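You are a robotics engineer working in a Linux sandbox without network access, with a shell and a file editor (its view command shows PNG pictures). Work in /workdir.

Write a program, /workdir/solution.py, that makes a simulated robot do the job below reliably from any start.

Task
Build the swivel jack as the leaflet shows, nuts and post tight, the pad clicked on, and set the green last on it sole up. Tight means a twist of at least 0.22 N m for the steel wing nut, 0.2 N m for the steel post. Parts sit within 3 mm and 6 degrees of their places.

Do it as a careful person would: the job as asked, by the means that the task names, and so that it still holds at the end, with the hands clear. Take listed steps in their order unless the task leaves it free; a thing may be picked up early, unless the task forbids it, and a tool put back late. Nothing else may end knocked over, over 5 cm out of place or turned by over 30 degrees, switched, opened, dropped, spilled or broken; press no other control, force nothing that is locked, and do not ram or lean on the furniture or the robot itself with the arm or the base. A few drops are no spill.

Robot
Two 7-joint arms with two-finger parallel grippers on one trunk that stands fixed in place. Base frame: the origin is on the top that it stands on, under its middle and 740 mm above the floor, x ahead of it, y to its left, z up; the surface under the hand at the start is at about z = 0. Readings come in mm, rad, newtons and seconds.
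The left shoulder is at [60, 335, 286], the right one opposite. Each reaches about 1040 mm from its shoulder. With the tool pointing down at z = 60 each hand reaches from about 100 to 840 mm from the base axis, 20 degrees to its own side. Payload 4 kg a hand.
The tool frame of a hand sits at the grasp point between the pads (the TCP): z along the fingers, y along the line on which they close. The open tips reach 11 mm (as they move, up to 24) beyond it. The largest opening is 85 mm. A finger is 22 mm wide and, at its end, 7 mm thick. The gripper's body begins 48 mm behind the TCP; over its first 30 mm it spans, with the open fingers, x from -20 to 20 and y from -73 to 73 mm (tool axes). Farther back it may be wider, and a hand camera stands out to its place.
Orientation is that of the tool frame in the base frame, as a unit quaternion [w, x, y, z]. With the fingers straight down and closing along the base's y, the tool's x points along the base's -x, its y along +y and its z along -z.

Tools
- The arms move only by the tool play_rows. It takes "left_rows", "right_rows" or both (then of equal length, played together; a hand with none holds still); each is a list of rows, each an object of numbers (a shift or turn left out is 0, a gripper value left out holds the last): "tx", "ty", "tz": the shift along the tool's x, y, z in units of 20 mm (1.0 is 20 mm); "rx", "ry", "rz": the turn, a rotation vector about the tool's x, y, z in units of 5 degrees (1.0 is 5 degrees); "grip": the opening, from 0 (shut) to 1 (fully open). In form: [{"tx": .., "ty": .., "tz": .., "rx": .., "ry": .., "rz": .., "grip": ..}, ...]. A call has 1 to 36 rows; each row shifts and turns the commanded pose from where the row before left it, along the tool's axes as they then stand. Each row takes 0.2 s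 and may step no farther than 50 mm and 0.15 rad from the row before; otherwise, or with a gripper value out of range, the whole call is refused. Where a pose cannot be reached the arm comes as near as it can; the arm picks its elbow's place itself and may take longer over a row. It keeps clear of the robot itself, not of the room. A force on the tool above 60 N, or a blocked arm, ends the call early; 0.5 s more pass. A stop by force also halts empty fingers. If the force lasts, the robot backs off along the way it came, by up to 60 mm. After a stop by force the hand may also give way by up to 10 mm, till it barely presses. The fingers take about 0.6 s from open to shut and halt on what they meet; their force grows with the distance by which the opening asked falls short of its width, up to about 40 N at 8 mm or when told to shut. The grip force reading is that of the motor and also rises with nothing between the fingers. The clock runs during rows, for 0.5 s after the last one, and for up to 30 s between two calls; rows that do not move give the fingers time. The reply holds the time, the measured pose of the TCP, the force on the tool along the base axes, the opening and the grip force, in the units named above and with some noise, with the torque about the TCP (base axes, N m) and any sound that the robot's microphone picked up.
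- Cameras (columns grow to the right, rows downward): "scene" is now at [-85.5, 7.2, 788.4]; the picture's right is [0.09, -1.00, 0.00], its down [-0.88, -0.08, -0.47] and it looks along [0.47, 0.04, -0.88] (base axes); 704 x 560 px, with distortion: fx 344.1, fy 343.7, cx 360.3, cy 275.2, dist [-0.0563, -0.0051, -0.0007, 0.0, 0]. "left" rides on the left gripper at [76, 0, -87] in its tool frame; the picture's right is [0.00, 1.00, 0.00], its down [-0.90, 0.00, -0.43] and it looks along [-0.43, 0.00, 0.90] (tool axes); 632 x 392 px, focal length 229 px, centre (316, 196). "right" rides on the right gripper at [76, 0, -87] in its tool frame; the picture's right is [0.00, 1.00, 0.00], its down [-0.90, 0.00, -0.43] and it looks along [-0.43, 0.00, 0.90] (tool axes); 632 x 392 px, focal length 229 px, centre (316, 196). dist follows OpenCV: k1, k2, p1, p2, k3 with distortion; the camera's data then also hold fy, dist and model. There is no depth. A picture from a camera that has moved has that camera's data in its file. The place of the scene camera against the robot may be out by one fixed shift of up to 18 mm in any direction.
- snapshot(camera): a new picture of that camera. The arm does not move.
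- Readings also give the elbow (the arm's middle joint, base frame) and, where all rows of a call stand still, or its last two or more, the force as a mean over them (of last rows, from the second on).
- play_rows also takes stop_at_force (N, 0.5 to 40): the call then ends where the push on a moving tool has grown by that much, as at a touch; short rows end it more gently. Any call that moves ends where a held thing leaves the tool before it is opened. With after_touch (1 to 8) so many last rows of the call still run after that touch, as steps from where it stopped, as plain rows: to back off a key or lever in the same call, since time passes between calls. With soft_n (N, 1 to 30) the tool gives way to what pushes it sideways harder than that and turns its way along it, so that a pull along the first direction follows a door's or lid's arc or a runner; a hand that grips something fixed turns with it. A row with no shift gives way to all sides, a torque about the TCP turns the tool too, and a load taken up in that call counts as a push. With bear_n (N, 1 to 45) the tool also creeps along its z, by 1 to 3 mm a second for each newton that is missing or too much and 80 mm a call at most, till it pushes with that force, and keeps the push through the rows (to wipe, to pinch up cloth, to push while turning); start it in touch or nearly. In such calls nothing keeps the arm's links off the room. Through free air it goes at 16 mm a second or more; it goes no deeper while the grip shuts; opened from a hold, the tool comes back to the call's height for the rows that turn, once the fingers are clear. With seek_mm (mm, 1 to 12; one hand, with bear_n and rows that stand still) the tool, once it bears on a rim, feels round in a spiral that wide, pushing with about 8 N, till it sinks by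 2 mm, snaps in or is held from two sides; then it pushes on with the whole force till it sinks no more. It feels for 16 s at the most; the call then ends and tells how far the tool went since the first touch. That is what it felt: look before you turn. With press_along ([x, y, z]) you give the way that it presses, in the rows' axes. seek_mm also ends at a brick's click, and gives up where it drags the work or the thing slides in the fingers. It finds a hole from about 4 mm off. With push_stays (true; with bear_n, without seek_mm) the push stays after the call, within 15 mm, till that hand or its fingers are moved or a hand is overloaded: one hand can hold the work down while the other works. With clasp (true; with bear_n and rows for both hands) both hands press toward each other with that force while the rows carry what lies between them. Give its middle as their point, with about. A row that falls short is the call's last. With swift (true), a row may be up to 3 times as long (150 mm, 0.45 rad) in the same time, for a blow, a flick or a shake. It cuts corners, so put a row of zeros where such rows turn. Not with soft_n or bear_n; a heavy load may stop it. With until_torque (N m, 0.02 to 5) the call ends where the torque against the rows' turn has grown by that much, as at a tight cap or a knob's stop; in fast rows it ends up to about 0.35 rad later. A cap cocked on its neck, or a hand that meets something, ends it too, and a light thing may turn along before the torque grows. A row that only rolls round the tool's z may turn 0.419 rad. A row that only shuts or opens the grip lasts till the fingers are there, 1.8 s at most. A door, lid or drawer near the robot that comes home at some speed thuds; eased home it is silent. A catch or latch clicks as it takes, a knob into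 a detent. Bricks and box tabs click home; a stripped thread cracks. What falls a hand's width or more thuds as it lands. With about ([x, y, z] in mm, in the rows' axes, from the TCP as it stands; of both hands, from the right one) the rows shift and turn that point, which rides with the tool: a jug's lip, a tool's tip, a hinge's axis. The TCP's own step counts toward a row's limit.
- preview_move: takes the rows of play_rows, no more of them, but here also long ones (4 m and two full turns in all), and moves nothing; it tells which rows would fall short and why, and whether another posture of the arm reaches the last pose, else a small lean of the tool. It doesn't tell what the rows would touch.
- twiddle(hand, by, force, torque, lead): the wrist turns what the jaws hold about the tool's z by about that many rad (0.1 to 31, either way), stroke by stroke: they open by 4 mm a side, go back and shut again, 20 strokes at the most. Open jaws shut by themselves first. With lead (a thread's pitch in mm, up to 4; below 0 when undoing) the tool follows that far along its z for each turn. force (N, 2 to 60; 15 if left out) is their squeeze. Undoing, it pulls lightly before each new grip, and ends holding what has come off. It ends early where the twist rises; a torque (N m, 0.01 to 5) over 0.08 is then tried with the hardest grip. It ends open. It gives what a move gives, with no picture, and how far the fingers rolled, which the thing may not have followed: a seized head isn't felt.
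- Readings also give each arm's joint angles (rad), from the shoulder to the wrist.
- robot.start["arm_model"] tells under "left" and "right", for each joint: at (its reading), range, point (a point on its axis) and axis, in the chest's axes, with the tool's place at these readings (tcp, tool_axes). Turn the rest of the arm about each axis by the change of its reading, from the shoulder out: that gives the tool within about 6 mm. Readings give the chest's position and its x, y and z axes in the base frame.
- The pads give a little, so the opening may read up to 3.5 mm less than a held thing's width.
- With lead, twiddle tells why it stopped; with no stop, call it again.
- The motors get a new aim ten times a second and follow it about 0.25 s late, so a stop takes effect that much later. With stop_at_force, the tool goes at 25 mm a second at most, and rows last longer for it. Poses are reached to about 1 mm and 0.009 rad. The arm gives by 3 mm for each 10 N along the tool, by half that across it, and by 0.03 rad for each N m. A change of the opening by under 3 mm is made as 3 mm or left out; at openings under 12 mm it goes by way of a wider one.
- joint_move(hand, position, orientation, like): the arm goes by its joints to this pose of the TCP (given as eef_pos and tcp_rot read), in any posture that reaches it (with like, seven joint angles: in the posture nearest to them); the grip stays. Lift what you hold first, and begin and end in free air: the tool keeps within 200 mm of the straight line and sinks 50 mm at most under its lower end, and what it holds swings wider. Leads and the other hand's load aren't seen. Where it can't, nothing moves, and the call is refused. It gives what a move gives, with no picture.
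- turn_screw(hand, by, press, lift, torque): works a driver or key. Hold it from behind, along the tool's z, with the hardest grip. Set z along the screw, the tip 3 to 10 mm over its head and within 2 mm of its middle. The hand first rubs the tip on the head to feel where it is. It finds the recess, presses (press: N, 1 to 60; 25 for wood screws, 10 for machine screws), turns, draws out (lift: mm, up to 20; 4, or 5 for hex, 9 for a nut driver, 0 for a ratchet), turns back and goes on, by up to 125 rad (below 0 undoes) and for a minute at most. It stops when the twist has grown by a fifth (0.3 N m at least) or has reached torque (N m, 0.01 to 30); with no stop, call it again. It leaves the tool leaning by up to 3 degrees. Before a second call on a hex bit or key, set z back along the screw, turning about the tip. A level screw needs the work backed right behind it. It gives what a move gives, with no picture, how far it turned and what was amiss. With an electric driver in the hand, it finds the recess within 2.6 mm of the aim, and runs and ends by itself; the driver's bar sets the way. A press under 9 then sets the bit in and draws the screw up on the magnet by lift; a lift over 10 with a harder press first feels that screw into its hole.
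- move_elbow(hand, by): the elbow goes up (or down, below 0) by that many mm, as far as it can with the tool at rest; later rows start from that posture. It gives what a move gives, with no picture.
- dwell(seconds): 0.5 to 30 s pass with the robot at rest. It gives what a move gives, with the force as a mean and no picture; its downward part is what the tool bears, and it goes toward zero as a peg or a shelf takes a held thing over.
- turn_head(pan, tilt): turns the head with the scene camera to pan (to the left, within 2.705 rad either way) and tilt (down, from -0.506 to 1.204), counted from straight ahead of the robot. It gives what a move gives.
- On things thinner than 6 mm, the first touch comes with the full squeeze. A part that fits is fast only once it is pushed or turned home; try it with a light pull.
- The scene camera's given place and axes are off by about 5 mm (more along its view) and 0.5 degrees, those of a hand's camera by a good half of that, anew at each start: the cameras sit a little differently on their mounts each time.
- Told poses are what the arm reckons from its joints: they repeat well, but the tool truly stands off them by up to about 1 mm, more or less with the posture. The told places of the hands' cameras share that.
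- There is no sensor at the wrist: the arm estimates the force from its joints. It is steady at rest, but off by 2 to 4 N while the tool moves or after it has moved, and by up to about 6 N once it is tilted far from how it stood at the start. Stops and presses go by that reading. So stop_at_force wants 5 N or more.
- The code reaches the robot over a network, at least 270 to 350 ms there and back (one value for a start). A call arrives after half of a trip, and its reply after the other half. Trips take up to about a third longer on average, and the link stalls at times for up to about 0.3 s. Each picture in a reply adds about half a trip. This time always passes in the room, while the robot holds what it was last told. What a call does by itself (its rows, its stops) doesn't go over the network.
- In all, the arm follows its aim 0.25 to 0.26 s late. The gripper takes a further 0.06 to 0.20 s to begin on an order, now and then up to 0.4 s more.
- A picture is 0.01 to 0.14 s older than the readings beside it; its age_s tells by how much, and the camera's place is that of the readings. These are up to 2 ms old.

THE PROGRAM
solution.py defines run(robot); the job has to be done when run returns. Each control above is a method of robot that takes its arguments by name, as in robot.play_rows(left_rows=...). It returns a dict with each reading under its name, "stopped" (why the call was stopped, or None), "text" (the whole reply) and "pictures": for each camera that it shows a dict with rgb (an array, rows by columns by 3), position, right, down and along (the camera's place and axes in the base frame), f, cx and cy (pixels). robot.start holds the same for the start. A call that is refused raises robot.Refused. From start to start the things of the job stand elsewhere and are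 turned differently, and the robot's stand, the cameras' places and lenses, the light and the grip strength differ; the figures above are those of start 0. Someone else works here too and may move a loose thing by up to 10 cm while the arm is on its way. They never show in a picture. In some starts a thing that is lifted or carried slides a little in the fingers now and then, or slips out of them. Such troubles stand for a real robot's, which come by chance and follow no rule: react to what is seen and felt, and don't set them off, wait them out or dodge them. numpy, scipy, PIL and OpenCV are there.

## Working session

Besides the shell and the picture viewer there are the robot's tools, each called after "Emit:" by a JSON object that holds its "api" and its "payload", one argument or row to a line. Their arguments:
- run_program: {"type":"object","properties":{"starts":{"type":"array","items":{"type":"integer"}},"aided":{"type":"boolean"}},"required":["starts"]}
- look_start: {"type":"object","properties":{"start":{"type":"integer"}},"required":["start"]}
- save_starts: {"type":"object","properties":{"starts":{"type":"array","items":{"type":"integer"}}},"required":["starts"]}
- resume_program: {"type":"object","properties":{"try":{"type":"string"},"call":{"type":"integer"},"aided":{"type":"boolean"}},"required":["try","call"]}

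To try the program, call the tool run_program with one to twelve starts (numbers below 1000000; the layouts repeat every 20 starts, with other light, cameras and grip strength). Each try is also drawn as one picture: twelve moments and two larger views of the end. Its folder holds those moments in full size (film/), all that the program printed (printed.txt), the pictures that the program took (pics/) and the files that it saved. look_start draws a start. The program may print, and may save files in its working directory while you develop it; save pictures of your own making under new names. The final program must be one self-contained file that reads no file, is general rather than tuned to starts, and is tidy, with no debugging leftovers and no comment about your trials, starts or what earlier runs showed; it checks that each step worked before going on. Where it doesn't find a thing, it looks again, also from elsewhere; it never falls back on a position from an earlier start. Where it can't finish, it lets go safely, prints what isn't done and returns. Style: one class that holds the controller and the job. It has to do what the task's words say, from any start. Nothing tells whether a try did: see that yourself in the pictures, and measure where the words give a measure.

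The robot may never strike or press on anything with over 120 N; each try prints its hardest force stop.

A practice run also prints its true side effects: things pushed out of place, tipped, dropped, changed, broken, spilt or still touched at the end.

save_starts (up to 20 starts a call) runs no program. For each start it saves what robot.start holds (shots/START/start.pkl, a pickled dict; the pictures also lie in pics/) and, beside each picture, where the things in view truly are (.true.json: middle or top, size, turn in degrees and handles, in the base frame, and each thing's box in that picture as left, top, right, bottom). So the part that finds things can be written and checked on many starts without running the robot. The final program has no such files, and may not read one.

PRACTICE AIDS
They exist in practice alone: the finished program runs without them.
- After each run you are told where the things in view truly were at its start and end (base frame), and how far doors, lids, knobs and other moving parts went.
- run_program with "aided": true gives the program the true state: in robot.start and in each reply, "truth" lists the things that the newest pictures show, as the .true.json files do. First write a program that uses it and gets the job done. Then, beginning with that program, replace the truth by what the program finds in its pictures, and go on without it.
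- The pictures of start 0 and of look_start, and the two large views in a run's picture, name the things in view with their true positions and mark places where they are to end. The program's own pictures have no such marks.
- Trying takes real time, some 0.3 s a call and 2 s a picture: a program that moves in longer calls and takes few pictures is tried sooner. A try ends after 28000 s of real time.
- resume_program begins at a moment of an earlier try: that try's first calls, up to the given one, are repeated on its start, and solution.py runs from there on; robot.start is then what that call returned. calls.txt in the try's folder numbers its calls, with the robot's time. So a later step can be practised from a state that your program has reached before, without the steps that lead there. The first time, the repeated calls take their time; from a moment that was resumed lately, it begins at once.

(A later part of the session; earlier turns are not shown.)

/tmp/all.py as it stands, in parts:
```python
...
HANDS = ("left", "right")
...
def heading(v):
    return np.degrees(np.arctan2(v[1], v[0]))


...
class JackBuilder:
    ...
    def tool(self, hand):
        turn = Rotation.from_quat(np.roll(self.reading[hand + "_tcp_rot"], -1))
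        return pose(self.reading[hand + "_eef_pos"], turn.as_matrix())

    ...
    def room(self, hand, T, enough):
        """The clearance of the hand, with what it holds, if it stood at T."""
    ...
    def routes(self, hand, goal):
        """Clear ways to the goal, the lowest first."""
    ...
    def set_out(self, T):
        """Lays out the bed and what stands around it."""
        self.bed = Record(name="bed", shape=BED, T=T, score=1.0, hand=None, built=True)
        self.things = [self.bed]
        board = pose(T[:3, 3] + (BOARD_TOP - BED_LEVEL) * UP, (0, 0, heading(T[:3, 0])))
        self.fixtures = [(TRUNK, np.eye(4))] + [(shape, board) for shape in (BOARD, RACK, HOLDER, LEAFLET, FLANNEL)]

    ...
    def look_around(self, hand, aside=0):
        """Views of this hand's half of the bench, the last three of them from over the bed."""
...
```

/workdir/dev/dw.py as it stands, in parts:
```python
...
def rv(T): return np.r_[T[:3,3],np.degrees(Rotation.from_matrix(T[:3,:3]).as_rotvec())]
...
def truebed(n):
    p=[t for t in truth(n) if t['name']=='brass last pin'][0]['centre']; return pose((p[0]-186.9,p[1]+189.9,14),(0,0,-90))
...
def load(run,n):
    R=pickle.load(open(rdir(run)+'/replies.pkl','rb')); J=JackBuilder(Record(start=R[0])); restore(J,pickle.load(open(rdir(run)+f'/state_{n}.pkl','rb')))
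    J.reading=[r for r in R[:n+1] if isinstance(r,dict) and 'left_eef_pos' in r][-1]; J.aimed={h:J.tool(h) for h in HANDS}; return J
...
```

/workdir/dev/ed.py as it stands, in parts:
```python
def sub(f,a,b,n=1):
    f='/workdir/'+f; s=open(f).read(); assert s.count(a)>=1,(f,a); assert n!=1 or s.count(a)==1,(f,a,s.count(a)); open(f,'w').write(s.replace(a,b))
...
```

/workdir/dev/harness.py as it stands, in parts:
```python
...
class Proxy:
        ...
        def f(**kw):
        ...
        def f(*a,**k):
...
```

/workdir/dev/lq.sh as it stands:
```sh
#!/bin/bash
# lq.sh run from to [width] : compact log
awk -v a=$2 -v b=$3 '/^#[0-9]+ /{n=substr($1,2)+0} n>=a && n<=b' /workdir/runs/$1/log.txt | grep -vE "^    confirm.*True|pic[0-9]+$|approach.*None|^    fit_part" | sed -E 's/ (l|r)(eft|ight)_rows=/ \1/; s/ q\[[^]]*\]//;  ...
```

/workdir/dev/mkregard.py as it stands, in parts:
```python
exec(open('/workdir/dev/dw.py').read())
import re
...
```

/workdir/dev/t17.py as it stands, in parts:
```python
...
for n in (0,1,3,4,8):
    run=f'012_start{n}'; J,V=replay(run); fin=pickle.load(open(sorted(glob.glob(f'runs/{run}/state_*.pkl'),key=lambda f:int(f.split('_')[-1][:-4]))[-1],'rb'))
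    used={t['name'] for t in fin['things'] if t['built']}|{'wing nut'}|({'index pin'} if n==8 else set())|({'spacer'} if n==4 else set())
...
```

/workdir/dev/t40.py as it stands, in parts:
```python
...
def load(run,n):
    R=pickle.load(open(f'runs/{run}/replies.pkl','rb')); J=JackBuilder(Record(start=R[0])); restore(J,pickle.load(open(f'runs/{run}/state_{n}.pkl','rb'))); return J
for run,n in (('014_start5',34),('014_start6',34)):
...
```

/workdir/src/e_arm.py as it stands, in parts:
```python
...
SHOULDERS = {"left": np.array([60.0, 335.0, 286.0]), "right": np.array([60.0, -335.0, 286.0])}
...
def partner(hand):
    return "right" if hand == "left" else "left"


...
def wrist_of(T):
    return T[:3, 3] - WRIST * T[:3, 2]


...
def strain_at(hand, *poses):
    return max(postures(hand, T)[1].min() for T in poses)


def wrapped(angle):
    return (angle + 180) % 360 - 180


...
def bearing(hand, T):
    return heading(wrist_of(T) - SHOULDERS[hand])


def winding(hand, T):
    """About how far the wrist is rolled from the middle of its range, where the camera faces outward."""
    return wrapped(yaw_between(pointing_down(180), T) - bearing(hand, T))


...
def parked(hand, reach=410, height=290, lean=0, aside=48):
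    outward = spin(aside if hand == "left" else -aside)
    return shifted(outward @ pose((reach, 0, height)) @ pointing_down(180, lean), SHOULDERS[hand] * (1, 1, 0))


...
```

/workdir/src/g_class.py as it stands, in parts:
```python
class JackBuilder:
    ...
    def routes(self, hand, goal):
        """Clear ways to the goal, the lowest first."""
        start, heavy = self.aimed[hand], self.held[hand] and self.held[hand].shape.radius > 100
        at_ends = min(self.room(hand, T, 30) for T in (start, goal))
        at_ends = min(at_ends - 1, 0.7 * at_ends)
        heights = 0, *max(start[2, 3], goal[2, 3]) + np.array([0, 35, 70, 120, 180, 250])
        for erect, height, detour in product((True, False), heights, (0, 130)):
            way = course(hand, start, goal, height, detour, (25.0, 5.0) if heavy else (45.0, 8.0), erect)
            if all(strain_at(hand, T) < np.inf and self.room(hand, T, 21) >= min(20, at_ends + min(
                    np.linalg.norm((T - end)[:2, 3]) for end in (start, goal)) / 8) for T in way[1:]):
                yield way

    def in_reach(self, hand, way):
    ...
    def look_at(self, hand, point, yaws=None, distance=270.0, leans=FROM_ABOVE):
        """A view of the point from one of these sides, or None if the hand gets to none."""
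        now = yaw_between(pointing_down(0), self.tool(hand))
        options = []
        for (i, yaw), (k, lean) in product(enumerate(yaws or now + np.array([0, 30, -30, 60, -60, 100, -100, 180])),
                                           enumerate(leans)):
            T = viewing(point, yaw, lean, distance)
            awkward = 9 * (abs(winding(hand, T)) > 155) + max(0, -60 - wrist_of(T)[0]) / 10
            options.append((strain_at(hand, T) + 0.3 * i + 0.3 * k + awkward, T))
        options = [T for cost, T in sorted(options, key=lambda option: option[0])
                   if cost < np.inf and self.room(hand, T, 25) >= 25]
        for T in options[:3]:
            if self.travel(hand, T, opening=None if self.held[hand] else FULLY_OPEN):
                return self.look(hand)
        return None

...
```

```bash
cd /workdir; dev/lq.sh 044_start180 1 30 200; cat dev/dw.py | head -70; cat dev/mk.py; cat dev/harness.py
```

```text
#2 t7 l29 p[334.2,640.5,288.2] F[0.1,-1.5,-0.9] Mz0.08 w85.2 
#4 t13 r25 p[312.7,-212.3,204.5] F[-2.7,-0.9,-0.3] Mz-0.11 w85.2 
#7 t16 r9 p[320.8,-264.8,204.6] F[-0.8,2.7,0.8] Mz0.06 w85.2 
#9 t22 move_elbow hand=right by=220.23290009552022 p[320.4,-265.0,204.7] F[-1.6,0.6,-1.3] Mz-0.05 w85.2 
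#11 t25 r10 p[198.6,-317.2,211.3] F[-0.6,2.9,1.4] Mz0.14 w85.2 
#14 t29 r9 p[39.3,-182.4,203.8] F[-0.1,0.7,-1.7] Mz-0.02 w85.2 
#17 t37 r29 p[121.3,-300.8,400.5] F[-0.5,0.4,-1.6] Mz-0.14 w85.2 stops so far: 1 r10 the arm was blocked (arm near the robot's body)
#19 t42 r11 p[334.2,-640.0,290.5] F[-2.4,3.3,-1.0] Mz-0.02 w85.2 stops so far: 1
#20 t48 joint_move hand=right p[427.7,-744.0,329.8] F[-3.9,1.6,-1.3] Mz0.04 w85.2 stops so far: 1
 untwist right 2.30 -> True 
#22 t54 r26 p[231.0,-39.0,155.3] F[-1.8,-1.0,0.5] Mz-0.03 w85.2 stops so far: 1
#25 t58 r14 p[179.1,47.8,199.3] F[-1.3,0.1,-1.5] Mz0.09 w85.2 stops so far: 1
#28 t62 r11 p[235.9,63.2,169.6] F[-1.2,1.6,-1.0] Mz-0.11 w85.2 stops so far: 1
import sys,glob,json,pickle,time;sys.path.append('/workdir/dev')
import os; os.chdir('/workdir')
_s=''.join(open(_f).read() for _f in sorted(glob.glob('/workdir/src/[a-k]_*.py'))); open('/tmp/all.py','w').write(_s); exec(compile(_s,'/tmp/all.py','exec'))
import cam
np.set_printoptions(suppress=True,precision=2,linewidth=200)
def mkview(p):
    c=cam.load(p); R=np.column_stack([c['right'],c['down'],c['along']]); R=Rotation.from_matrix(R).as_matrix()
    v=Record(name=p,rgb=c['rgb'],T=pose(c['position'],R),f=c['f'],centre=np.array([c['cx']-.5,c['cy']-.5])); v.told=v.T.copy()
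    v.tones=cv2.GaussianBlur(np.sqrt(c['rgb'].astype('f4')/255),(0,0),.6)
    free=np.ones(c['rgb'].shape[:2],np.uint8)
    cv2.fillPoly(free,[np.array([[0,392],[0,380],[85,302],[150,285],[212,225],[250,225],[250,270],[228,310],[228,345],[405,345],[405,310],[385,270],[385,225],[430,225],[490,285],[550,300],[632,370],[632,392]])],0)
    v.free=free>0
    return v
def views(run,cam_): return [mkview(f[:-4]) for f in sorted(glob.glob(f'runs/{run}/pics/*_{cam_}.png'))]
def asc(v): return dict(position=v.T[:3,3],right=v.T[:3,0],down=v.T[:3,1],along=v.T[:3,2],f=v.f,cx=v.centre[0]+.5,cy=v.centre[1]+.5,rgb=v.rgb)
def overlay(v,items,size=300,others=(),pad=1.25,text=None):
    shape,T=items[0]; px,_=project(v,apply(T,shape.corners)); c=(px.min(0)+px.max(0))/2; S=size/(min(700,np.ptp(px,axis=0).max()*pad)+6)
    M=np.array([[S,0,size/2-S*c[0]],[0,S,size/2-S*c[1]]]); im=cv2.warpAffine(v.rgb[:,:,::-1],M,(size,size),flags=cv2.INTER_CUBIC)
    for shape,T in items:
        for p in project(v,apply(T,shape.points[visible_edges(shape,T,v,others)]))[0]:
            q=(p*S+M[:,2]); cv2.circle(im,tuple((q*16).astype(int)),12,(255,0,255),-1,cv2.LINE_AA,4)
    cv2.putText(im,text or getattr(v,'name','').split('/')[-1],(2,10),0,.35,(0,255,255),1)
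    return im
def sheet(ims,cols,out='view/a.png'):
    h=max(i.shape[0] for i in ims); w=max(i.shape[1] for i in ims); M=np.zeros((-(-len(ims)//cols)*h,cols*w,3),'u1')
    for k,i in enumerate(ims): M[k//cols*h:k//cols*h+i.shape[0],k%cols*w:k%cols*w+i.shape[1]]=i
    cv2.imwrite(out,M)
def rv(T): return np.r_[T[:3,3],np.degrees(Rotation.from_matrix(T[:3,:3]).as_rotvec())]
def truth(n):
    T={}
    for f in glob.glob(f'shots/{n%20}/pics/*.true.json'):
        for x in json.load(open(f))['things']: T[(x['name'],tuple(x['centre']))]=x
    return list(T.values())
def truebed(n):
    p=[t for t in truth(n) if t['name']=='brass last pin'][0]['centre']; return pose((p[0]-186.9,p[1]+189.9,14),(0,0,-90))
def near(V,P,n,dmax=300):
    out=[(np.linalg.norm(v.T[:3,3]-P),i) for i,v in enumerate(V) if unhidden(v,P+box((-12,12),(-12,12),(0,)),()).all()]
    return [V[i] for d,i in sorted(out)[:n] if d<dmax]
exec(open('/workdir/dev/harness.py').read())
NAMES={'spindle foot':'spindle foot','steel washer':'washer','index block':'index block','brass bearing ring':'bearing ring','swivel arm':'swivel arm','black collar':'collar','brass last pin':'brass pin','red index pin':'index pin','long toe sleeve':'sleeve','yellow spacer':'spacer','toe saddle':'saddle','green last':'last','steel wing nut':'wing nut','steel post':'post','rubber toe pad':'pad'}
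def rdir(run): return glob.glob(f'/workdir/runs/{run}*')[0] if '_start' not in run else '/workdir/runs/'+run
def replay(run,call=None):
    """controller in the saved state at or before `call`, and all views of the run by call number"""
    d=rdir(run); R=pickle.load(open(d+'/replies.pkl','rb')); J=JackBuilder(Record(start=R[0]))
    ns=sorted(int(f.split('_')[-1][:-4]) for f in glob.glob(d+'/state_*.pkl')); base=ns[-1]-len(R)+1
    n=ns[0] if call is None else max([k for k in ns if k<=call] or ns[:1]); restore(J,pickle.load(open(f'{d}/state_{n}.pkl','rb')))
    snaps=[i for i,r in enumerate(R) if isinstance(r,dict) and i and r.get('name','snapshot' if r.get('pictures') else '')=='snapshot']
    files=sorted(glob.glob(d+'/pics/*.png'),key=lambda f:int(f.split('/')[-1].split('_')[0]))[-len(snaps):] if snaps else []; V={}
    for i,r in enumerate(R):
        if isinstance(r,dict) and 'left_eef_pos' in r: J.reading=r
        if i in snaps:
            f=files[snaps.index(i)]; h=f.split('_')[-1][:-4]; c=dict(r['pictures'][h]); c['rgb']=cam.load(f[:-4])['rgb']; v=J.view_of(h,c); v.rgb=c['rgb']; v.name=f'#{i+base} {h}'; v.hand=h; v.tool=J.tool(h) if h in HANDS else None; v.reading=J.reading; V[i+base]=v
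    return J,V
def compare(J,n):
    out=[]
    for t in truth(n):
        if t['name'] not in NAMES: continue
        c=[(np.linalg.norm(apply(x.T,x.shape.middle)-t['centre']),x) for x in J.things if x.name==NAMES[t['name']]]
        if not c: out.append(f"{t['name']} MISSING {t['centre']}"); continue
        d,x=min(c,key=lambda a:a[0]); tl=tilt_of(x.T)
        if d>2.5 or abs(tl-t['tilt'])>5 or x.score<.25: out.append(f"{x.name} d{d:.1f} tilt {tl:.0f}/{t['tilt']} s{x.score:.2f}")
    return out
def load(run,n):
    R=pickle.load(open(rdir(run)+'/replies.pkl','rb')); J=JackBuilder(Record(start=R[0])); restore(J,pickle.load(open(rdir(run)+f'/state_{n}.pkl','rb')))
    J.reading=[r for r in R[:n+1] if isinstance(r,dict) and 'left_eef_pos' in r][-1]; J.aimed={h:J.tool(h) for h in HANDS}; return J
def oneview(J,run,n):
    R=pickle.load(open(rdir(run)+'/replies.pkl','rb')); snaps=[i for i,r in enumerate(R) if isinstance(r,dict) and i and r.get('name')=='snapshot']
    files=sorted(glob.glob(rdir(run)+'/pics/*.png'),key=lambda f:int(f.split('/')[-1].split('_')[0]))[-len(snaps):]
    J.reading=[r for r in R[:n+1] if isinstance(r,dict) and 'left_eef_pos' in r][-1]
    f=files[snaps.index(n)]; h=f.split('_')[-1][:-4]; c=dict(R[n]['pictures'][h]); c['rgb']=cam.load(f[:-4])['rgb']; v=J.view_of(h,c); v.rgb=c['rgb']; v.name=f'{run[-3:]} #{n} {h}'; v.hand=h; return v
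"""mk.py [script.py [run call]] : builds solution.py; 'final' builds it without the harness"""
import sys,glob
src=''.join(open(f).read() for f in sorted(glob.glob('/workdir/src/[a-k]_*.py')))
if sys.argv[1:]==['final']: out=src+open('/workdir/src/z_run.py').read()
else:
    out=src+open('/workdir/dev/harness.py').read()
    out+=open(sys.argv[1]).read() if len(sys.argv)>1 else 'def script(J,P): J.build()\n'
    out+='RESUME=%r\n'%(None if len(sys.argv)<3 else (int(sys.argv[3]),open(f'/workdir/runs/{sys.argv[2]}/state_{sys.argv[3]}.pkl','rb').read()),)
open('/workdir/solution.py','w').write(out); compile(out,'s','exec')

# ---- dev harness
import pickle, time, traceback, sys
np.set_printoptions(suppress=True, precision=1, linewidth=220)
def rv(T): return np.r_[T[:3,3],np.degrees(Rotation.from_matrix(T[:3,:3]).as_rotvec())]
class Proxy:
    def __init__(s, robot, base=0):
        s.r=robot; s.pics=0; s.h='left'; s.start=robot.start; s.Refused=robot.Refused; s.n=base; s.rec=[s.strip(robot.start)]; s.f=open('log.txt','w'); s.t=robot.start.get('time_s',0); s.cpu=time.process_time()
    def strip(s,o): return {k:({c:{a:b for a,b in p.items() if a!='rgb'} for c,p in v.items()} if k=='pictures' else v) for k,v in o.items()}
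    def log(s,*a): print(*a,file=s.f,flush=True)
    def __getattr__(s,name):
        def f(**kw):
            cpu=time.process_time()-s.cpu
            try: o=getattr(s.r,name)(**kw)
            except s.Refused as e: s.n+=1; s.log('REFUSED',name,e); s.rec.append(str(e)); raise
            s.rec.append(s.strip(o)); s.cpu=time.process_time()
            s.n+=1; s.rec[-1]['kw']=kw; s.rec[-1]['name']=name
            h=s.h=kw.get('hand') or ('left' if 'left_rows' in kw else 'right' if 'right_rows' in kw else s.h); opt={k:(len(v) if k.endswith('rows') else v) for k,v in kw.items() if k not in('position','orientation','like','press_along')}
            if h+'_eef_pos' in o:
                s.t=o['time_s']; extra=[l for l in o['text'].split('\n') if not l.startswith(('left_','right_','left joints','right joints','time_s','chest','head','truth'))]
                s.log(f"#{s.n} t{s.t:.0f} c{cpu:.0f} {name if name!='play_rows' else ''} {' '.join(f'{k}={v}' for k,v in opt.items())} p{o[h+'_eef_pos']} F{o[h+'_wrist_force']} M{o[h+'_moment']} w{o[h+'_gripper_width']} g{o[h+'_grasp_force']} q{np.round(o[h+'_joint angles'],1).tolist()}",' '.join(extra).replace("the force on the tool changed by as much as was asked; the commanded pose now lies on the row's line, as far along as the tool got","FORCE")[:330])
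            elif name=='snapshot': s.pics+=1; s.log(f'#{s.n} c{cpu:.0f} pic{s.pics}')
            elif 'every row is in' not in o['text']: s.log(f"#{s.n} c{cpu:.1f} {name} {opt}", o['text'][:200].replace('\n',' ') if name!='snapshot' and 'every row is in' not in o['text'] else '')
            return o
        return f
def state_of(J):
    def th(t): return {k:v for k,v in vars(t).items() if k not in('shape','views')}
    return dict(mount=J.mount,wood=J.wood,home=J.fixtures[-1][1],things=[th(t) for t in J.things])
def restore(J,st):
    J.mount,J.wood=st['mount'],st['wood']; J.set_out(shifted(st['home'],2*UP)); J.things=[Record(**t,shape=KINDS.get(t['name'],BED),views=[]) for t in st['things']]; J.bed=J.things[0]
    if J.bed.T[2,3]<13:
        J.move_bed(shifted(J.bed.T,2*UP)); J.mount={k:m@pose((0,0,-2*(k in HANDS))) for k,m in J.mount.items()}
    for t in J.things:
        t.score=getattr(t,'score',1.0)
        if t.hand: J.held[t.hand]=t
def brief(x):
    if isinstance(x,np.ndarray) and x.shape==(4,4): return str(rv(x))
    if isinstance(x,Record):
        if hasattr(x,'name') and hasattr(x,'T'): return f"<{x.name} {rv(x.T)} s{getattr(x,'score',0):.2f}>"
        if hasattr(x,'grip'): return f"<plan {x.hand} c{x.cost:.1f} at{rv(x.at)[:3]} lean{tilt_of(x.grip@pose(turn=(0,180,0))):.0f} slant{tilt_of(x.at@pose(turn=(0,180,0))):.0f} open{x.opening}>"
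        return '.'
    if isinstance(x,(float,np.floating)): return f'{x:.2f}'
    if isinstance(x,(list,tuple)): return '['+' '.join(map(brief,x[:4]))+']'
    return str(x)[:40]
def instrument(J,P):
    def wrap(name):
        g=getattr(J,name)
        def f(*a,**k):
            before={id(t):(t.T,getattr(t,'in_hand',None)) for t in J.things}; bed=J.bed.T if J.bed else None
            ob=getattr(a[1],'on_bed',None) if name=='refit' else None
            if name=='regard': t=J.held[a[0]]; o,os_=t.in_hand,t.seems
            washeld=name=='put_down' and J.held[a[0]]
            r=g(*a,**k); extra=''
            if name=='regard':
                sup,S=J.seeming(a[0],t.seems,a[1],(3,2,2)); mid=t.shape.middle
                P.log(f"    regard {t.name} {'SLID' if t.in_hand is not o else 'still'} {apply(S,mid)-apply(os_,mid)} turn {(os_[:3,:3]@turn_between(os_,S))[1]:.1f} sup {sup:.2f}"); return r
            if name=='note_held':
                t=a[1]; P.log(f"    held {t.name} w{t.width} in_hand {apply(t.in_hand,t.shape.middle)} seems {apply(t.seems,t.shape.middle)-apply(t.in_hand,t.shape.middle)} turn {(t.in_hand[:3,:3]@turn_between(t.in_hand,t.seems))[1]:.1f}"); return r
            if name in('untwist','unroll') and not r: return r
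            if name=='tell_sides' and a[1].T is before[id(a[1])][0]: return r
            if name=='put_down' and not washeld: return r
            if name=='refit_bed': P.log(f"    refit_bed {(J.bed.T-bed)[:3,3]} yaw{yaw_between(bed,J.bed.T):.2f} sup{edge_support(BED,J.bed.T,[a[0]],J.obstacles(J.bed)+J.carried()):.2f} {r}"); return r
            if name=='pinpoint': P.log(f"    pinpoint moved {(r[0]-a[2])[:3,3]} share(tool) {J.tool(a[0])[:3,:3].T@r[1]} sup{edge_support(a[1],r[0],[a[3]],a[4]()):.2f}"); return r
            if name=='lower': P.log(f"    lower h={J.height_over(a[0],a[1]):.1f} of {a[2]} off(tool) {(J.tool(a[0])[:3,:3].T@(J.tool(a[0])-a[1])[:3,3])[:2]}"); return r
            if name=='refit':
                if a[1] is not J.bed: P.log(f"    refit {a[1].name} {(a[1].T-J.bed.T@ob)[:3,3]} sup{edge_support(a[1].shape,a[1].T,[a[0]],J.in_front_of(a[1])):.2f}")
                return r
            if name=='sight_last':
                t=J.held[a[0]]; T=J.tool(a[0])@t.in_hand; tr=[x for x in J.reading.get('truth',[]) if x['name']=='green last']
                P.log(f"    sight_last {r} moved hole {apply(t.in_hand,(LAST_HOLE,0,109))-apply(before[id(t)][1],(LAST_HOLE,0,109))} turn {turn_between(before[id(t)][1],t.in_hand)} centre {apply(T,t.shape.middle)} yaw {heading(T[:3,0]):.1f} tilt {tilt_of(T):.1f} pin {a[1].on.T[:3,3]}",[(x['centre'],x['yaw'],x['tilt']) for x in tr]); return r
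            if name=='seated': extra=''
            if name=='confirm': extra=f"by {a[0].T[:3,3]-before[id(a[0])][0][:3,3]}"
            if name=='spot': extra=' '.join(brief(t) for t in J.things if id(t) not in before)
            if name!='spot' or extra: P.log('   ',name,' '.join(map(brief,a)) if name not in('refit','spot') else '','->',brief(r),extra)
            if name in STEPS: pickle.dump(state_of(J),open(f'state_{P.n}.pkl','wb')); P.log('=====',name,brief(a[0]) if a else '',f'done at call {P.n} t {P.t}')
            return r
        setattr(J,name,f)
    for name in TRACED+STEPS:
        if hasattr(J,name): wrap(name)
LAYOUTS={0: [441, 410], 1: [469, 516], 2: [459, 377], 3: [502, 475], 4: [409, 427], 5: [406, 499], 6: [518, 468], 7: [424, 480], 8: [453, 507], 9: [456, 440], 10: [441, 604], 11: [475, 531], 12: [459, 377], 13: [478, 417], 14: [417, 403], 15: [460, 497], 16: [478, 383], 17: [559, 498], 18: [459, 377], 19: [377, 428]}
def layout(P): return min(LAYOUTS,key=lambda n:sum(np.abs(np.array(LAYOUTS[n])-x['centre'][:2]).sum() for x in P.start.get('truth',[]) if x['name']=='green last'))
STEPS=['survey','fit_part','set_last']
TRACED=['spot','confirm','approach','take','regard','refit','lower','slide_in','seated','untwist','hand_over','screw_on','click_on','start_in','lock_arm','shift','press_wings','unroll','note_held','put_down','set_down','holds_fast','tighten','shun','refit_bed','pinpoint','twist','find_bed_again','perch','rescue','sight_last','ease_on','tell_sides','line_up','press_hub','take_stock','draw_out']
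def run(robot):
    P=Proxy(robot,RESUME[0] if RESUME else 0); J=JackBuilder(P); instrument(J,P)
    try:
        if RESUME: restore(J,pickle.loads(RESUME[1]))
        script(J,P)
    except Exception:
        P.log(traceback.format_exc()); print(traceback.format_exc()[-300:])
    finally:
        pickle.dump(state_of(J),open(f'state_{P.n}.pkl','wb')); pickle.dump(P.rec,open('replies.pkl','wb')); P.log('end',P.n,'cpu',time.process_time())
```

```bash
cd /workdir; sed -n 400,709p src/i_put.py
```

```text
        self.rise(hand, rise)

    def lift(self, hand, by):
        """Lifts what the hand holds, or lets go of it if it turns out to be stuck fast."""
        start = self.aimed[hand]
        if self.glide(hand, shifted(start, by * UP), 5, stop_at_force=14):
            if self.holding(hand) and self.height_over(hand, start) < 10:
                self.glide(hand, start, 5)
                self.let_go(hand, 30)
            self.rise(hand, by, 5)

    def seated(self, thing, hand, T):
        """Looks, if need be from another side, whether the thing sits at T, and if so counts it as built."""
        shape, thing.on_bed, least = thing.shape, inverse(self.bed.T) @ T, 0.24 if thing.name == "washer" else 0.17
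        for again in (False, True):
            view = self.look_at(hand, T[:3, 3], distance=200 + shape.radius) if again else self.look(hand)
            if view is not None:
                thing.built = True
                self.refit_bed(view)
                self.refit(view, thing)
                support = edge_support(shape, thing.T, [view], self.obstacles(thing))
                thing.built = support > least and shows_colour(shape, thing.T, view)
                if thing.built:
                    return True
        return False

    def complete(self, hand, place, goal):
        """Fixes the held thing in its place, lets go and checks it. If that fails, the hand may still hold it."""
        thing = self.held[hand]
        seat = goal @ thing.in_hand
        if not place.fix(hand, place, goal):
            self.lift(hand, place.entry + 15)
            return False
        turn = spin(yaw_between(goal, self.tool(hand)))
        self.let_go(hand, place.entry - place.drop + 45)
        return not place.on or place.finish(thing, hand, pose(seat[:3, 3], (turn @ seat)[:3, :3]))

    def deliver(self, hand, seat, place):
        """Takes the held thing to the place and puts it there, from another side if the first does not serve."""
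        thing = self.held[hand]
        for _ in range(place.tries):
            goal = self.aim(hand, place, seat)
            if goal is not None:
                seat = goal @ thing.in_hand
                if slant_of(goal) > place.slant + 5:
                    break
                if self.complete(hand, place, goal):
                    return True
                if place.fine:
                    break
            if not self.holding(hand):
                break
            grip = inverse(thing.in_hand)
            self.shun(hand, seat @ grip)
            seat = (self.landing(hand, thing, place, grip, thing.width, self.tool(hand)) or (0, seat))[1]
        return False

    def perch(self, hand, thing, place):
        """Looks for the thing anywhere on the shaft or thread of its place. Returns its pose, or None."""
        shape, landing = thing.shape, self.landing(hand, thing, place, thing.grip, thing.width, self.tool(hand))
        self.make_way(hand)
        if not landing or not self.travel(hand, self.hover(hand, landing[1] @ thing.grip, place.entry + 40),
                                          opening=thing.width + 18):
            return None
        view = self.look(hand)
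        self.refit_bed(view)
        place.on.T = self.bed.T @ getattr(place.on, "on_bed", np.eye(4))
        others, yaws = self.obstacles(), range(0, place.keyed or shape.period or 1, 360 if place.keyed else 10)
        poses = [shifted(place.seats()[0] @ spin(yaw), z * UP) for yaw in yaws for z in range(0, place.entry + 3, 2)]
        poses = sorted(poses, key=lambda T: -edge_support(shape, T, [view], others))[:4]
        poses = [fit(shape, T, [view], (0.5, 0.5, 1.5, 3, 3, 5), (3, 2, 2), others) for T in poses]
        T = max(poses, key=lambda T: edge_support(shape, T, [view], others))
        return T if edge_support(shape, T, [view], others) > 0.24 and shows_colour(shape, T, view) else None

    def rescue(self, hand, thing, place):
        """Goes on with a thing that has left the fingers over its place and has stayed on its shaft or thread."""
        for _ in range(3):
            if self.held[hand] or np.linalg.norm((thing.T - place.seats()[0])[:2, 3]) > 25:
                break
            self.forget(thing)
            T = self.perch(hand, thing, place)
            if T is None:
                break
            self.things.append(thing)
            seat = place.seats()[0]
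            thing.T, height = T, T[2, 3] - seat[2, 3]
            seats = [seat @ spin(yaw_between(seat, T) + yaw) for yaw in range(0, 360, thing.shape.period or 15)]
            if height < max(3, place.drop - 3) and not place.sweep:
                if place.finish(thing, hand, seats[0]):
                    return True
                continue
            rise, others = max(height, place.drop) * UP, self.obstacles(thing)
            goal = min((seat @ thing.grip for seat in seats), key=lambda goal: (
                not self.fits_at(hand, shifted(goal, rise), thing.width + 18, others),
                abs(winding(hand, goal) - place.sweep / 2) + 30 * strain_at(hand, goal)))
            at = shifted(goal, rise)
            if self.go(hand, shifted(at, 40 * UP), [at]) and not self.glide(hand, at, 5, stop_at_force=9):
                self.set_opening(hand, 0)
                if abs(self.width(hand) - thing.width) < 4:
                    self.note_held(hand, thing, inverse(thing.grip), self.look(hand))
                    if self.complete(hand, place, goal):
                        return True
                    continue
            self.set_opening(hand, thing.width + 18)
            self.rise(hand, 50)
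        if thing.hand is None:
            self.forget(thing)
        return False

    def put_down(self, hand):
        """Sets what the hand holds, if anything, on a free spot of the board, about as it hangs in the hand."""
        askew, thing = not self.holding(hand), self.held[hand]
        if thing is None:
            return
        self.make_way(hand)
        shape, erect = thing.shape, upright(self.tool(hand)) @ thing.in_hand
        rests = [self.levelled(shape, T) for T in (self.tool(hand) @ thing.in_hand, erect)]
        T = next((T for T in rests if slant_of(T @ inverse(thing.in_hand)) < 60), erect)
        if askew:  # it may hang a good deal lower than it was gripped
            self.rise(hand, 30)
            thing.in_hand = inverse(self.tool(hand)) @ T
        for spot, turn in product(self.free_spots(thing), (0, yaw_between(T, thing.T))):
            seat = self.settled(shape, pose(spot) @ spin(turn) @ pose(turn=T[:3, :3]) @ pose(-shape.middle))
            goal = seat @ inverse(thing.in_hand)
            if clearance(shape, shifted(seat, 3 * UP), self.obstacles(), 1) > 0 and self.travel(
                    hand, self.hover(hand, goal, 25), [goal]):
                break
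        lowest = apply(self.tool(hand) @ thing.in_hand, thing.shape.corners)[:, 2].min()
        self.glide(hand, shifted(self.aimed[hand], -(lowest + 30 * askew) * UP), 4, stop_at_force=7)
        self.let_go(hand, 60)

    def pinches(self, thing):
        """Ways to close the fingers on the thing's body just anyhow, as (cost, hand, the tool's pose, width)."""
        points, body = apply(thing.T, thing.shape.skin), apply(thing.T, thing.shape.solids[0].corners.mean(0))
        for yaw, lean, aside in product(range(0, 360, 15), (0, 12, -12, 28, -28), (0, 7, -7)):
            T = shifted(pointing_down(yaw, lean), body) @ pose((aside, 0, -17))
            local = apply(inverse(T), points)
            sides = np.percentile(local[np.abs(local[:, 0]) < 13, 1], (0, 100))
            T, width = T @ pose((0, sides.mean(), 0)), np.ptp(sides)
            if width < FULLY_OPEN - 10:
                tips = apply(T, box((-11, 11), (-width / 2 - 12, 0, width / 2 + 12), (finger_tip(0.7 * width),)))
                lift = (self.floor_under(tips, 1) + 0.5 - tips[:, 2]).max()
                depth = body[2] + 3.5 - apply(T, (-aside, 0, finger_tip(width)))[2] - lift
                for hand in HANDS if depth > 1 else ():
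                    at = shifted(T, lift * UP)
                    cost = width / 6 + 20 / depth + abs(lean) / 20 + abs(aside) / 8 + overwound(hand, at)
                    cost += strain_at(hand, at, shifted(at, 60 * UP)) + 2 * self.wariness(hand, at)
                    yield cost, hand, at, width

    def shift(self, thing):
        """Takes a thing that no proper grip serves from whichever side has room, and lays it on a free spot."""
        options = ((hand, at, width) for cost, hand, at, width in sorted(self.pinches(thing), key=lambda way: way[0])
                   if cost < np.inf and self.fits_at(hand, at, width + 10, self.obstacles()))
        for hand, at, width in islice(options, 8):
            self.make_way(hand)
            self.shun(hand, at)
            if self.travel(hand, self.hover(hand, at, 50), [at], width + 10):
                self.descend(hand, at, width + 10)
                self.set_opening(hand, 0)
                if self.width(hand) > 2.5:
                    self.note_held(hand, thing, inverse(self.tool(hand)) @ thing.T, self.look(hand))
                else:
                    self.empty.append(apply(thing.T, thing.shape.middle))
                self.lift(hand, 40)
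                self.put_down(hand)
                return
        self.draw_out(thing)

    def touches(self, thing):
        """Ways to draw the thing aside under the shut fingertips, as (cost, hand, the tool's pose, the direction)."""
        points, others = apply(thing.T, thing.shape.skin), self.obstacles(thing)
        top = np.r_[apply(thing.T, thing.shape.middle)[:2], points[:, 2].max()]
        for way in heading(self.bed.T[:3, 0]) + np.arange(0, 360, 45):
            ahead, aside = spin(way)[:3, :2].T
            if any(clearance(thing.shape, shifted(thing.T, far * ahead + 3 * UP), others, 1) < -1.5
                   for far in (10, 20, 35)):
                continue
            for yaw, lean, share in product(range(0, 360, 90), (0, 20, 40, 55), (-0.5, 0.1, 0.75)):
                T = pose(turn=lean * aside) @ pointing_down(way + yaw)
                tips = apply(T, box((-11, 11), (-7, 7), (finger_tip(0),)))
                edge = tips[np.argsort(tips @ (UP + ahead / 10))[:2]].mean(0)
                at = shifted(T, top + share * ((points - top) @ ahead).max() * ahead - edge)
                for hand in HANDS:
                    cost = 2 * share + lean / 20 + overwound(hand, at) + 2 * self.wariness(hand, at)
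                    yield cost + strain_at(hand, at, shifted(at, 60 * UP)), hand, at, ahead

    def draw_out(self, thing):
        """Bears on a thing that lies in a corner and slides it toward the open."""
        options = ((hand, at, ahead) for cost, hand, at, ahead in sorted(self.touches(thing), key=lambda way: way[0])
                   if cost < np.inf and all(self.fits_at(hand, shifted(at, far * ahead), 0, self.obstacles(thing))
                                            for far in (0, 12, 24, 35)))
        felt = False
        for hand, at, ahead in islice(options, 8):
            self.make_way(hand)
            self.shun(hand, at)
            if self.travel(hand, self.hover(hand, at, 50), [at, shifted(at, 35 * ahead)], 0):
                self.descend(hand, at, 0)
                self.press(hand, 8)
                if self.height_over(hand, at) > -0.6 * np.ptp(apply(thing.T, thing.shape.corners)[:, 2]):
                    self.press(hand, 8, 35 * ahead)
                    felt = True
                self.rise(hand, 70, 10)
                break
        if not felt:
            self.empty.append(apply(thing.T, thing.shape.middle))

    # ------------------------------------------------------------ places

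    def place(self, seats, **more):
        """Where a part can go, and how it is put there.

        keyed: the turn between seats that are alike; 0 if any turn will do.
        entry, drop, nearly: the heights over its seat at which it first touches, is let go, and counts as down.
        slant, sweep: how far the tool may lean, and must be able to roll.
        fine: it has to be measured from two sides.
        """
        usual = dict(on=None, keyed=0, entry=0, drop=0, nearly=4.5, slant=51, sweep=0, fine=False, tries=3,
                     sight=self.sight, fix=self.slide_in, finish=self.seated)
        return Record(seats=seats, **{**usual, **more})

    def place_on(self, base, x, y, z, entry, offset=np.eye(4), **more):
        """A place over a point of a built part, z above the bed's underside, reached `entry` below first touch."""
        def seats():
            return [pose((*apply(base.T, (x, y, 0))[:2], self.bed.T[2, 3] + z), self.bed.T[:3, :3]) @ offset]
        return self.place(seats, on=base, entry=entry, **more)

    def thread_tip(self, base, *at):
        T = base.T @ pose(at)
        return Record(name="thread", shape=THREAD_TIP, T=T, on_bed=inverse(self.bed.T) @ T)

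    def free_spots(self, thing):
        """A few spots on the board with room around them for the thing and a hand, and last its own."""
        shape, others, apart, needed = thing.shape, self.obstacles(thing)[2:], [], thing.shape.radius + 12
        spots = [apply(self.bed.T, (x, y, 0)) for x in range(-330, 331, 30) for y in range(-45, 166, 30)]
        spots = [(min(np.linalg.norm((apply(T, other.skin) - spot)[:, :2], axis=1).min() for other, T in others), spot)
                 for spot in spots if np.allclose(self.floor_under(spot + turned((needed, 0))), BOARD_TOP, atol=2)]
        spots.sort(key=lambda pair: np.linalg.norm(pair[1][:2] - (380, 0)) / 12 - min(pair[0], shape.radius + 55))
        for room, spot in spots:
            if len(apart) < 4 and room > needed and all(np.linalg.norm(spot - other) > 80 for other in apart):
                apart.append(spot)
        return [*apart, apply(thing.T, shape.middle)]

    def leading_to(self, place, thing, poses):
        """Those of the poses from which the thing could be taken to the place with little trouble."""
        actual, rated = thing.T, []
        for T in poses:
            thing.T = T
            rated += [(plan.cost, T) for plan in islice(self.plans(thing, place), 1)]
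        thing.T = actual
        slack = 4 if thing.shape.edge_holds else 1.5  # a hand that lies low finds room at few of them
        return [T for cost, T in rated if cost < min(cost for cost, _ in rated) + slack]

    def resting_places(self, thing, place):
        """Places on the board from which the thing is easier to take: standing, about to tip upright, or lying."""
        shape, spots, now = thing.shape, self.free_spots(thing), self.aliases(thing)[0]
        hinge, fallen = spin(heading(-now[2, :3]) * bool(shape.period))[:3, 1], tilt_of(now) > 45

        def laid(turn, span, onward):
            poses = [self.settled(shape, pose(spot, (0, 0, yaw)) @ turn @ pose(-shape.middle))
                     for yaw in range(0, span, 45 if span * len(spots) > 900 else 30) for spot in spots]
            even = [T for T in poses if np.ptp([self.floor_under(apply(T, shape.skin), rim) for rim in (-5, 10)]) < 1]
            return self.leading_to(onward, thing, even or poses)
        standing = laid(np.eye(4), shape.period or 1, place) if shape.leans else []
        for lean in shape.leans[:None if fallen else 1] if standing else ():
            seats = [self.settled(shape, T @ pose(turn=lean * hinge)) for T in standing]
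            leaning = dict(drop=3, slant=67) if lean else {}
            place = self.place(seats.copy, keyed=shape.period, fix=self.set_down, **leaning)
            yield place
        if fallen:
            level = pose(turn=LYING) if tilt_of(now) > 150 else self.levelled(shape, now)
            seats = laid(spin(-heading(level[:3, 2])) @ pose(turn=level[:3, :3]), 360, place)
            if seats:
                yield self.place(seats.copy, keyed=360, drop=2, fix=self.set_down)

    def fetch(self, name, place):
        """Picks up a part of that name in a grip that suits the place, by way of the board if no one grip serves."""
        stuck, misses = False, 0
        for attempt in range(16):
            for hand in HANDS:
                self.put_down(hand)
            if misses == 3:  # another part may have been taken for it
                self.take_stock([view for hand in HANDS for view in self.look_around(hand, -3 * attempt)])
                misses = 0
            thing = self.loose(name)
            for target in chain([place], self.resting_places(thing, place)):
                plan = self.approach(thing, target)
                if plan or not self.knows(thing):
                    break
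            if plan and self.take(thing, plan):
                if target is place:
                    return thing, plan
                self.deliver(plan.hand, plan.seat, target)
                stuck, misses = False, 0
            else:
                misses += 1
                if self.knows(thing) and thing.hand is None:
                    if stuck:
                        self.shift(thing)
                    self.forget(thing)
                    stuck = not stuck
        raise RuntimeError(f"the {name} could not be picked up")

    def fit_part(self, name, place):
        """Fetches a part of that name and puts it in its place."""
        for _ in range(5):
            thing, plan = self.fetch(name, place)
            if self.deliver(plan.hand, plan.seat, place) or self.rescue(plan.hand, thing, place):
                return thing
        raise RuntimeError(f"the {name} could not be put in its place")
```

```bash
cd /workdir; cat > /tmp/rt2.py <<'EOF'
exec(open('/workdir/dev/dw.py').read())
run='044_start180'
sts=sorted(int(f.split('_')[-1][:-4]) for f in glob.glob(f'runs/{run}/state_*.pkl'))
J=load(run,sts[0]); R=pickle.load(open(f'runs/{run}/replies.pkl','rb'))
def put(h,T):
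    J.reading=dict(J.reading); J.reading[h+'_eef_pos']=T[:3,3].tolist(); J.reading[h+'_tcp_rot']=np.roll(Rotation.from_matrix(T[:3,:3]).as_quat(),1).tolist(); J.aimed[h]=T
log=[]
def travel(h,T,then=(),opening=None):
    w=next(J.routes(h,T),None)
    if w is None: log.append('NOROUTE'); return False
    put(h,T)
    outs=''.join('y' if next(J.routes(h,S),None) is not None else '-' for S in (parked(h,550,330,-42),*(parked(h,aside=a) for a in (48,20,-5))))
    sp=wrist_of(T)-SHOULDERS[h]
    if outs!='yyyy' or sp[0]<0: log.append(f'{h[0]} span{sp.round()} b{bearing(h,T):.0f} {outs}')
    return True
J.travel=travel; J.look=lambda h: 1; J.make_way=lambda h: put(partner(h),parked(partner(h)))
for n in range(20):
    J.set_out(truebed(n)); log.clear()
    for h in ('right','left'):
        put(h,parked(h)); k=len(J.look_around(h)); log.append(k)
    print(n,truebed(n)[:2,3].round(),log,flush=True)
EOF
timeout 550 python3 /tmp/rt2.py
```

```text
0 [251.  63.] [7, 7]
1 [251. 213.] [7, 7]
2 [301. 113.] ['NOROUTE', 7, 7]
3 [301. 113.] ['NOROUTE', 7, 7]
4 [251. 163.] ['r span[-36. 498. 190.] b94 --yy', 7, 7]
5 [251. 163.] ['r span[-36. 498. 190.] b94 --yy', 7, 7]
6 [301. 113.] ['NOROUTE', 7, 7]
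7 [301. 113.] ['NOROUTE', 7, 7]
8 [251. 113.] [7, 7]
9 [251.  63.] [7, 7]
10 [251. 213.] [7, 7]
11 [251. 213.] [7, 7]
12 [301. 113.] ['NOROUTE', 7, 7]
13 [301. 113.] ['NOROUTE', 7, 7]
14 [251. 163.] ['r span[-36. 498. 190.] b94 --yy', 7, 7]
15 [301. 113.] ['NOROUTE', 7, 7]
16 [301.  13.] [7, 7]
17 [301. 163.] [7, 7]
18 [301. 113.] ['NOROUTE', 7, 7]
19 [251. 163.] ['r span[-36. 498. 190.] b94 --yy', 7, 7]
```

```bash
cd /workdir; sed -e "s#log.append('NOROUTE')#log.append(f'NOROUTE {h} {rv(J.aimed[h])[:3].round()} sp{(wrist_of(J.aimed[h])-SHOULDERS[h]).round()} -> {rv(T)[:3].round()} sp{(wrist_of(T)-SHOULDERS[h]).round()}')#" -e "s#for n in range(20):#for n in (0,1,2,4,8,16,17):#" /tmp/rt2.py > /tmp/rt3.py; timeout 250 python3 /tmp/rt3.py; echo OLD; sed -e "s#/workdir/src/#/workdir/src_044/#" dev/dw.py > /tmp/dw_old.py; sed -e "s#/workdir/dev/dw.py#/tmp/dw_old.py#" /tmp/rt3.py > /tmp/rt4.py;  timeout 250 python3 /tmp/rt4.py
```

```text
0 [251.  63.] [7, 7]
1 [251. 213.] [7, 7]
2 [301. 113.] ['NOROUTE right [ 179. -167.  205.] sp[ 59. 254. 209.] -> [  98. -147.  205.] sp[-68. 188. 209.]', 7, 7]
4 [251. 163.] ['r span[-36. 498. 190.] b94 --yy', 7, 7]
8 [251. 113.] [7, 7]
16 [301.  13.] [7, 7]
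17 [301. 163.] [7, 7]
OLD
0 [251.  63.] [7, 7]
1 [251. 213.] [7, 7]
2 [301. 113.] ['NOROUTE right [ 179. -167.  205.] sp[ 59. 254. 209.] -> [  98. -147.  205.] sp[-68. 188. 209.]', 7, 7]
4 [251. 163.] ['r span[-36. 498. 190.] b94 --yy', 7, 7]
8 [251. 113.] [7, 7]
16 [301.  13.] [7, 7]
17 [301. 163.] [7, 7]
```

```bash
cd /workdir; cat > /tmp/edit.py <<'EOF'
for f in ('/tmp/rt3.py','/tmp/rt4.py'):
    s=open(f).read()
    s=s[:s.index('for n in (0,1,2,4')]+'''
for d in sorted(glob.glob('runs/04[24]_*')):
    k=sorted(int(f.split('_')[-1][:-4]) for f in glob.glob(f'{d}/state_*.pkl'))[0]
    B=pickle.load(open(f'{d}/state_{k}.pkl','rb'))['things'][0]['T']
    J.set_out(B); log.clear()
    for h in ('right','left'):
        put(h,parked(h)); k=len(J.look_around(h)); log.append(k)
    print(d[-3:],B[:2,3].round(),round(heading(B[:3,0])),log,flush=True)
'''
    open(f,'w').write(s)
EOF
python3 /tmp/edit.py; (timeout 500 python3 /tmp/rt3.py > /tmp/o3 &  timeout 500 python3 /tmp/rt4.py > /tmp/o4; wait); cat /tmp/o3; echo OLD; diff /tmp/o3 /tmp/o4
```

```text
150 [251. 213.] -90 [7, 7]
151 [252. 213.] -90 [7, 7]
152 [301. 114.] -90 ['NOROUTE right [ 179. -167.  205.] sp[ 58. 255. 209.] -> [  98. -146.  205.] sp[-68. 189. 209.]', 7, 7]
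153 [301. 113.] -90 ['NOROUTE right [ 180. -168.  204.] sp[ 59. 254. 209.] -> [  98. -147.  204.] sp[-67. 188. 209.]', 7, 7]
154 [251. 163.] -90 ['r span[-35. 498. 190.] b94 --yy', 7, 7]
155 [301. 113.] -90 ['NOROUTE right [ 179. -168.  205.] sp[ 58. 254. 209.] -> [  98. -148.  205.] sp[-68. 187. 209.]', 7, 7]
156 [301.  13.] -90 [7, 7]
157 [302. 163.] -90 [7, 7]
158 [300. 113.] -90 ['NOROUTE right [ 179. -167.  204.] sp[ 58. 254. 209.] -> [  97. -147.  205.] sp[-68. 188. 209.]', 7, 7]
159 [251. 163.] -90 ['r span[-36. 498. 190.] b94 --yy', 7, 7]
165 [251. 163.] -90 ['r span[-35. 498. 190.] b94 --yy', 7, 7]
166 [301. 113.] -90 ['NOROUTE right [ 179. -167.  204.] sp[ 58. 254. 209.] -> [  98. -147.  204.] sp[-68. 188. 209.]', 7, 7]
167 [301. 113.] -90 ['r span[-68. 189. 209.] b110 yyyy', 7, 7]
168 [251. 114.] -90 [7, 7]
169 [251.  63.] -90 [7, 7]
170 [251. 213.] -90 [7, 7]
172 [301. 112.] -90 ['NOROUTE right [ 179. -168.  205.] sp[ 58. 254. 209.] -> [  98. -148.  205.] sp[-68. 187. 209.]', 7, 7]
176 [301.  13.] -90 [7, 7]
178 [301. 112.] -90 ['r span[-69. 188. 209.] b110 yyyy', 7, 7]
180 [251.  64.] -90 [7, 7]
OLD
```

```bash
cd /workdir; cat > /tmp/rt5.py <<'EOF'
exec(open('/workdir/dev/dw.py').read())
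run='044_start180'
sts=sorted(int(f.split('_')[-1][:-4]) for f in glob.glob(f'runs/{run}/state_*.pkl'))
J=load(run,sts[0]); R=pickle.load(open(f'runs/{run}/replies.pkl','rb')); J.things=J.things[:1]
h='right'
for i in (11,14,17):
    J.reading=R[i]; T=J.tool(h); J.aimed={k:J.tool(k) for k in HANDS}
    print(i,rv(T),wrist_of(T)-SHOULDERS[h],strain_at(h,T),J.room(h,T,30),winding(h,T),R[i]['right_joint angles'],R[i]['right_elbow'])
    print([ (lambda w: None if w is None else len(w))(next(J.routes(h,S),None)) for S in (parked(h,550,330,-42),*(parked(h,aside=a) for a in (48,20,-5)))])
EOF
python3 /tmp/rt5.py; sed -n 8,16p runs/044_start180/log.txt | cut -c1-400
```

```text
11 [ 198.6 -317.2  211.3 -168.5   45.2   22. ] [206.9 -23.4 224.3] 0.02543992962366279 30 -23.581985172475925 [-2.059, 0.164, -1.993, 2.306, 0.028, 1.133, -0.496] [18.0, -379.1, 702.1]
[19, 9, 8, 8]
14 [  39.3 -182.4  203.8  169.2  -36.9   30.2] [-118.3  197.   208.1] 0.14648678396901474 30 -145.60988756513717 [-1.068, 0.016, -3.082, 2.328, 0.253, 1.117, -2.588] [46.8, -344.0, 707.2]
[31, 23, 15, 14]
17 [ 121.3 -300.8  400.5  169.1  -45.    22.6] [ -9.7  72.8 413.3] inf 30 -127.40324768771532 [-0.977, 0.613, -2.955, 1.957, 0.286, 1.995, -2.45] [179.8, -540.0, 631.0]
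[None, None, None, None]
#11 t25 c0  right_rows=10 p[198.6, -317.2, 211.3] F[-0.6, 2.9, 1.4] M[-0.39, -0.13, 0.14] w85.2 g0.0 q[-2.1, 0.2, -2.0, 2.3, 0.0, 1.1, -0.5] 
#12 c0 pic3
#14 t29 c0  right_rows=9 p[39.3, -182.4, 203.8] F[-0.1, 0.7, -1.7] M[-0.25, -0.18, -0.02] w85.2 g0.0 q[-1.1, 0.0, -3.1, 2.3, 0.3, 1.1, -2.6] 
#15 c0 pic4
#17 t37 c0  right_rows=29 p[121.3, -300.8, 400.5] F[-0.5, 0.4, -1.6] M[-0.25, -0.11, -0.14] w85.2 g0.1 q[-1.0, 0.6, -3.0, 2.0, 0.3, 2.0, -2.4] stops so far: 1 stopped in row 10 (right hand): the arm was blocked (arm near the robot's body); the commanded pose is now the measured one
#19 t42 c0  right_rows=11 p[334.2, -640.0, 290.5] F[-2.4, 3.3, -1.0] M[-0.57, -0.39, -0.02] w85.2 g0.1 q[-1.6, 0.9, -1.8, 1.6, 0.9, 1.8, -0.9] stops so far: 1
#20 t48 c0 joint_move hand=right p[427.7, -744.0, 329.8] F[-3.9, 1.6, -1.3] M[-0.5, -0.39, 0.04] w85.2 g0.0 q[-0.9, 0.2, -0.0, 1.9, -0.0, 0.4, 0.0] stops so far: 1
    untwist right 2.30 -> True 
#22 t54 c0  right_rows=26 p[231.0, -39.0, 155.3] F[-1.8, -1.0, 0.5] M[0.03, -0.23, -0.03] w85.2 g0.0 q[0.2, 0.2, -0.8, 2.3, -0.0, 0.3, 0.6] stops so far: 1
```

```bash
cd /workdir; head -14 src/a_geo.py; cat > /tmp/e.py <<'EOF'
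exec(open('/workdir/dev/ed.py').read())
sub(G,'''            if all(strain_at(hand, T) < np.inf and self.room(hand, T, 21) >= min(20, at_ends + min(
                    np.linalg.norm((T - end)[:2, 3]) for end in (start, goal)) / 8) for T in way[1:]):
                yield way
''','''            if stays_in_reach(hand, way) and all(self.room(hand, T, 21) >= min(20, at_ends + min(
                    np.linalg.norm((T - end)[:2, 3]) for end in (start, goal)) / 8) for T in way[1:]):
                yield way
''')
sub(E,'''def wrapped(angle):''','''def stays_in_reach(hand, way):
    """Whether the way has a posture at its end and, from the first pose that has one, all along."""
    reached = [strain_at(hand, T) < np.inf for T in way]
    return reached[-1] and reached == sorted(reached)


def wrapped(angle):''')
sub(G,"max(0, -60 - wrist_of(T)[0]) / 10","max(0, -20 - wrist_of(T)[0]) / 10")
EOF
python3 /tmp/e.py; python3 /tmp/rt5.py; awk 'length>120' src/*.py; python3 - <<'EOF'
exec(open('/workdir/dev/dw.py').read())
t=time.time()
for i in range(200): strain_at('left',parked('left'))
print((time.time()-t)/200)
EOF
```

```text
"""Builds the swivel jack of the leaflet and sets the green last on it, sole up.

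Every part has a small solid model. The hand cameras find the parts by colour and measure them by
fitting the models' edges; grips are chosen by checking reach and clearance at both ends of a carry.
Lengths are in mm, angles in degrees, and poses are 4x4 matrices in the robot's base frame.
"""
import os
from functools import lru_cache
from itertools import chain, islice, product
from types import SimpleNamespace as Record

os.environ.setdefault("OPENBLAS_NUM_THREADS", "1")

import cv2
11 [ 198.6 -317.2  211.3 -168.5   45.2   22. ] [206.9 -23.4 224.3] 0.02543992962366279 30 -23.581985172475925 [-2.059, 0.164, -1.993, 2.306, 0.028, 1.133, -0.496] [18.0, -379.1, 702.1]
[19, 9, 8, 8]
14 [  39.3 -182.4  203.8  169.2  -36.9   30.2] [-118.3  197.   208.1] 0.14648678396901474 30 -145.60988756513717 [-1.068, 0.016, -3.082, 2.328, 0.253, 1.117, -2.588] [46.8, -344.0, 707.2]
[31, 23, 15, 14]
17 [ 121.3 -300.8  400.5  169.1  -45.    22.6] [ -9.7  72.8 413.3] inf 30 -127.40324768771532 [-0.977, 0.613, -2.955, 1.957, 0.286, 1.995, -2.45] [179.8, -540.0, 631.0]
[20, 11, 10, 10]
0.0003967905044555664
```

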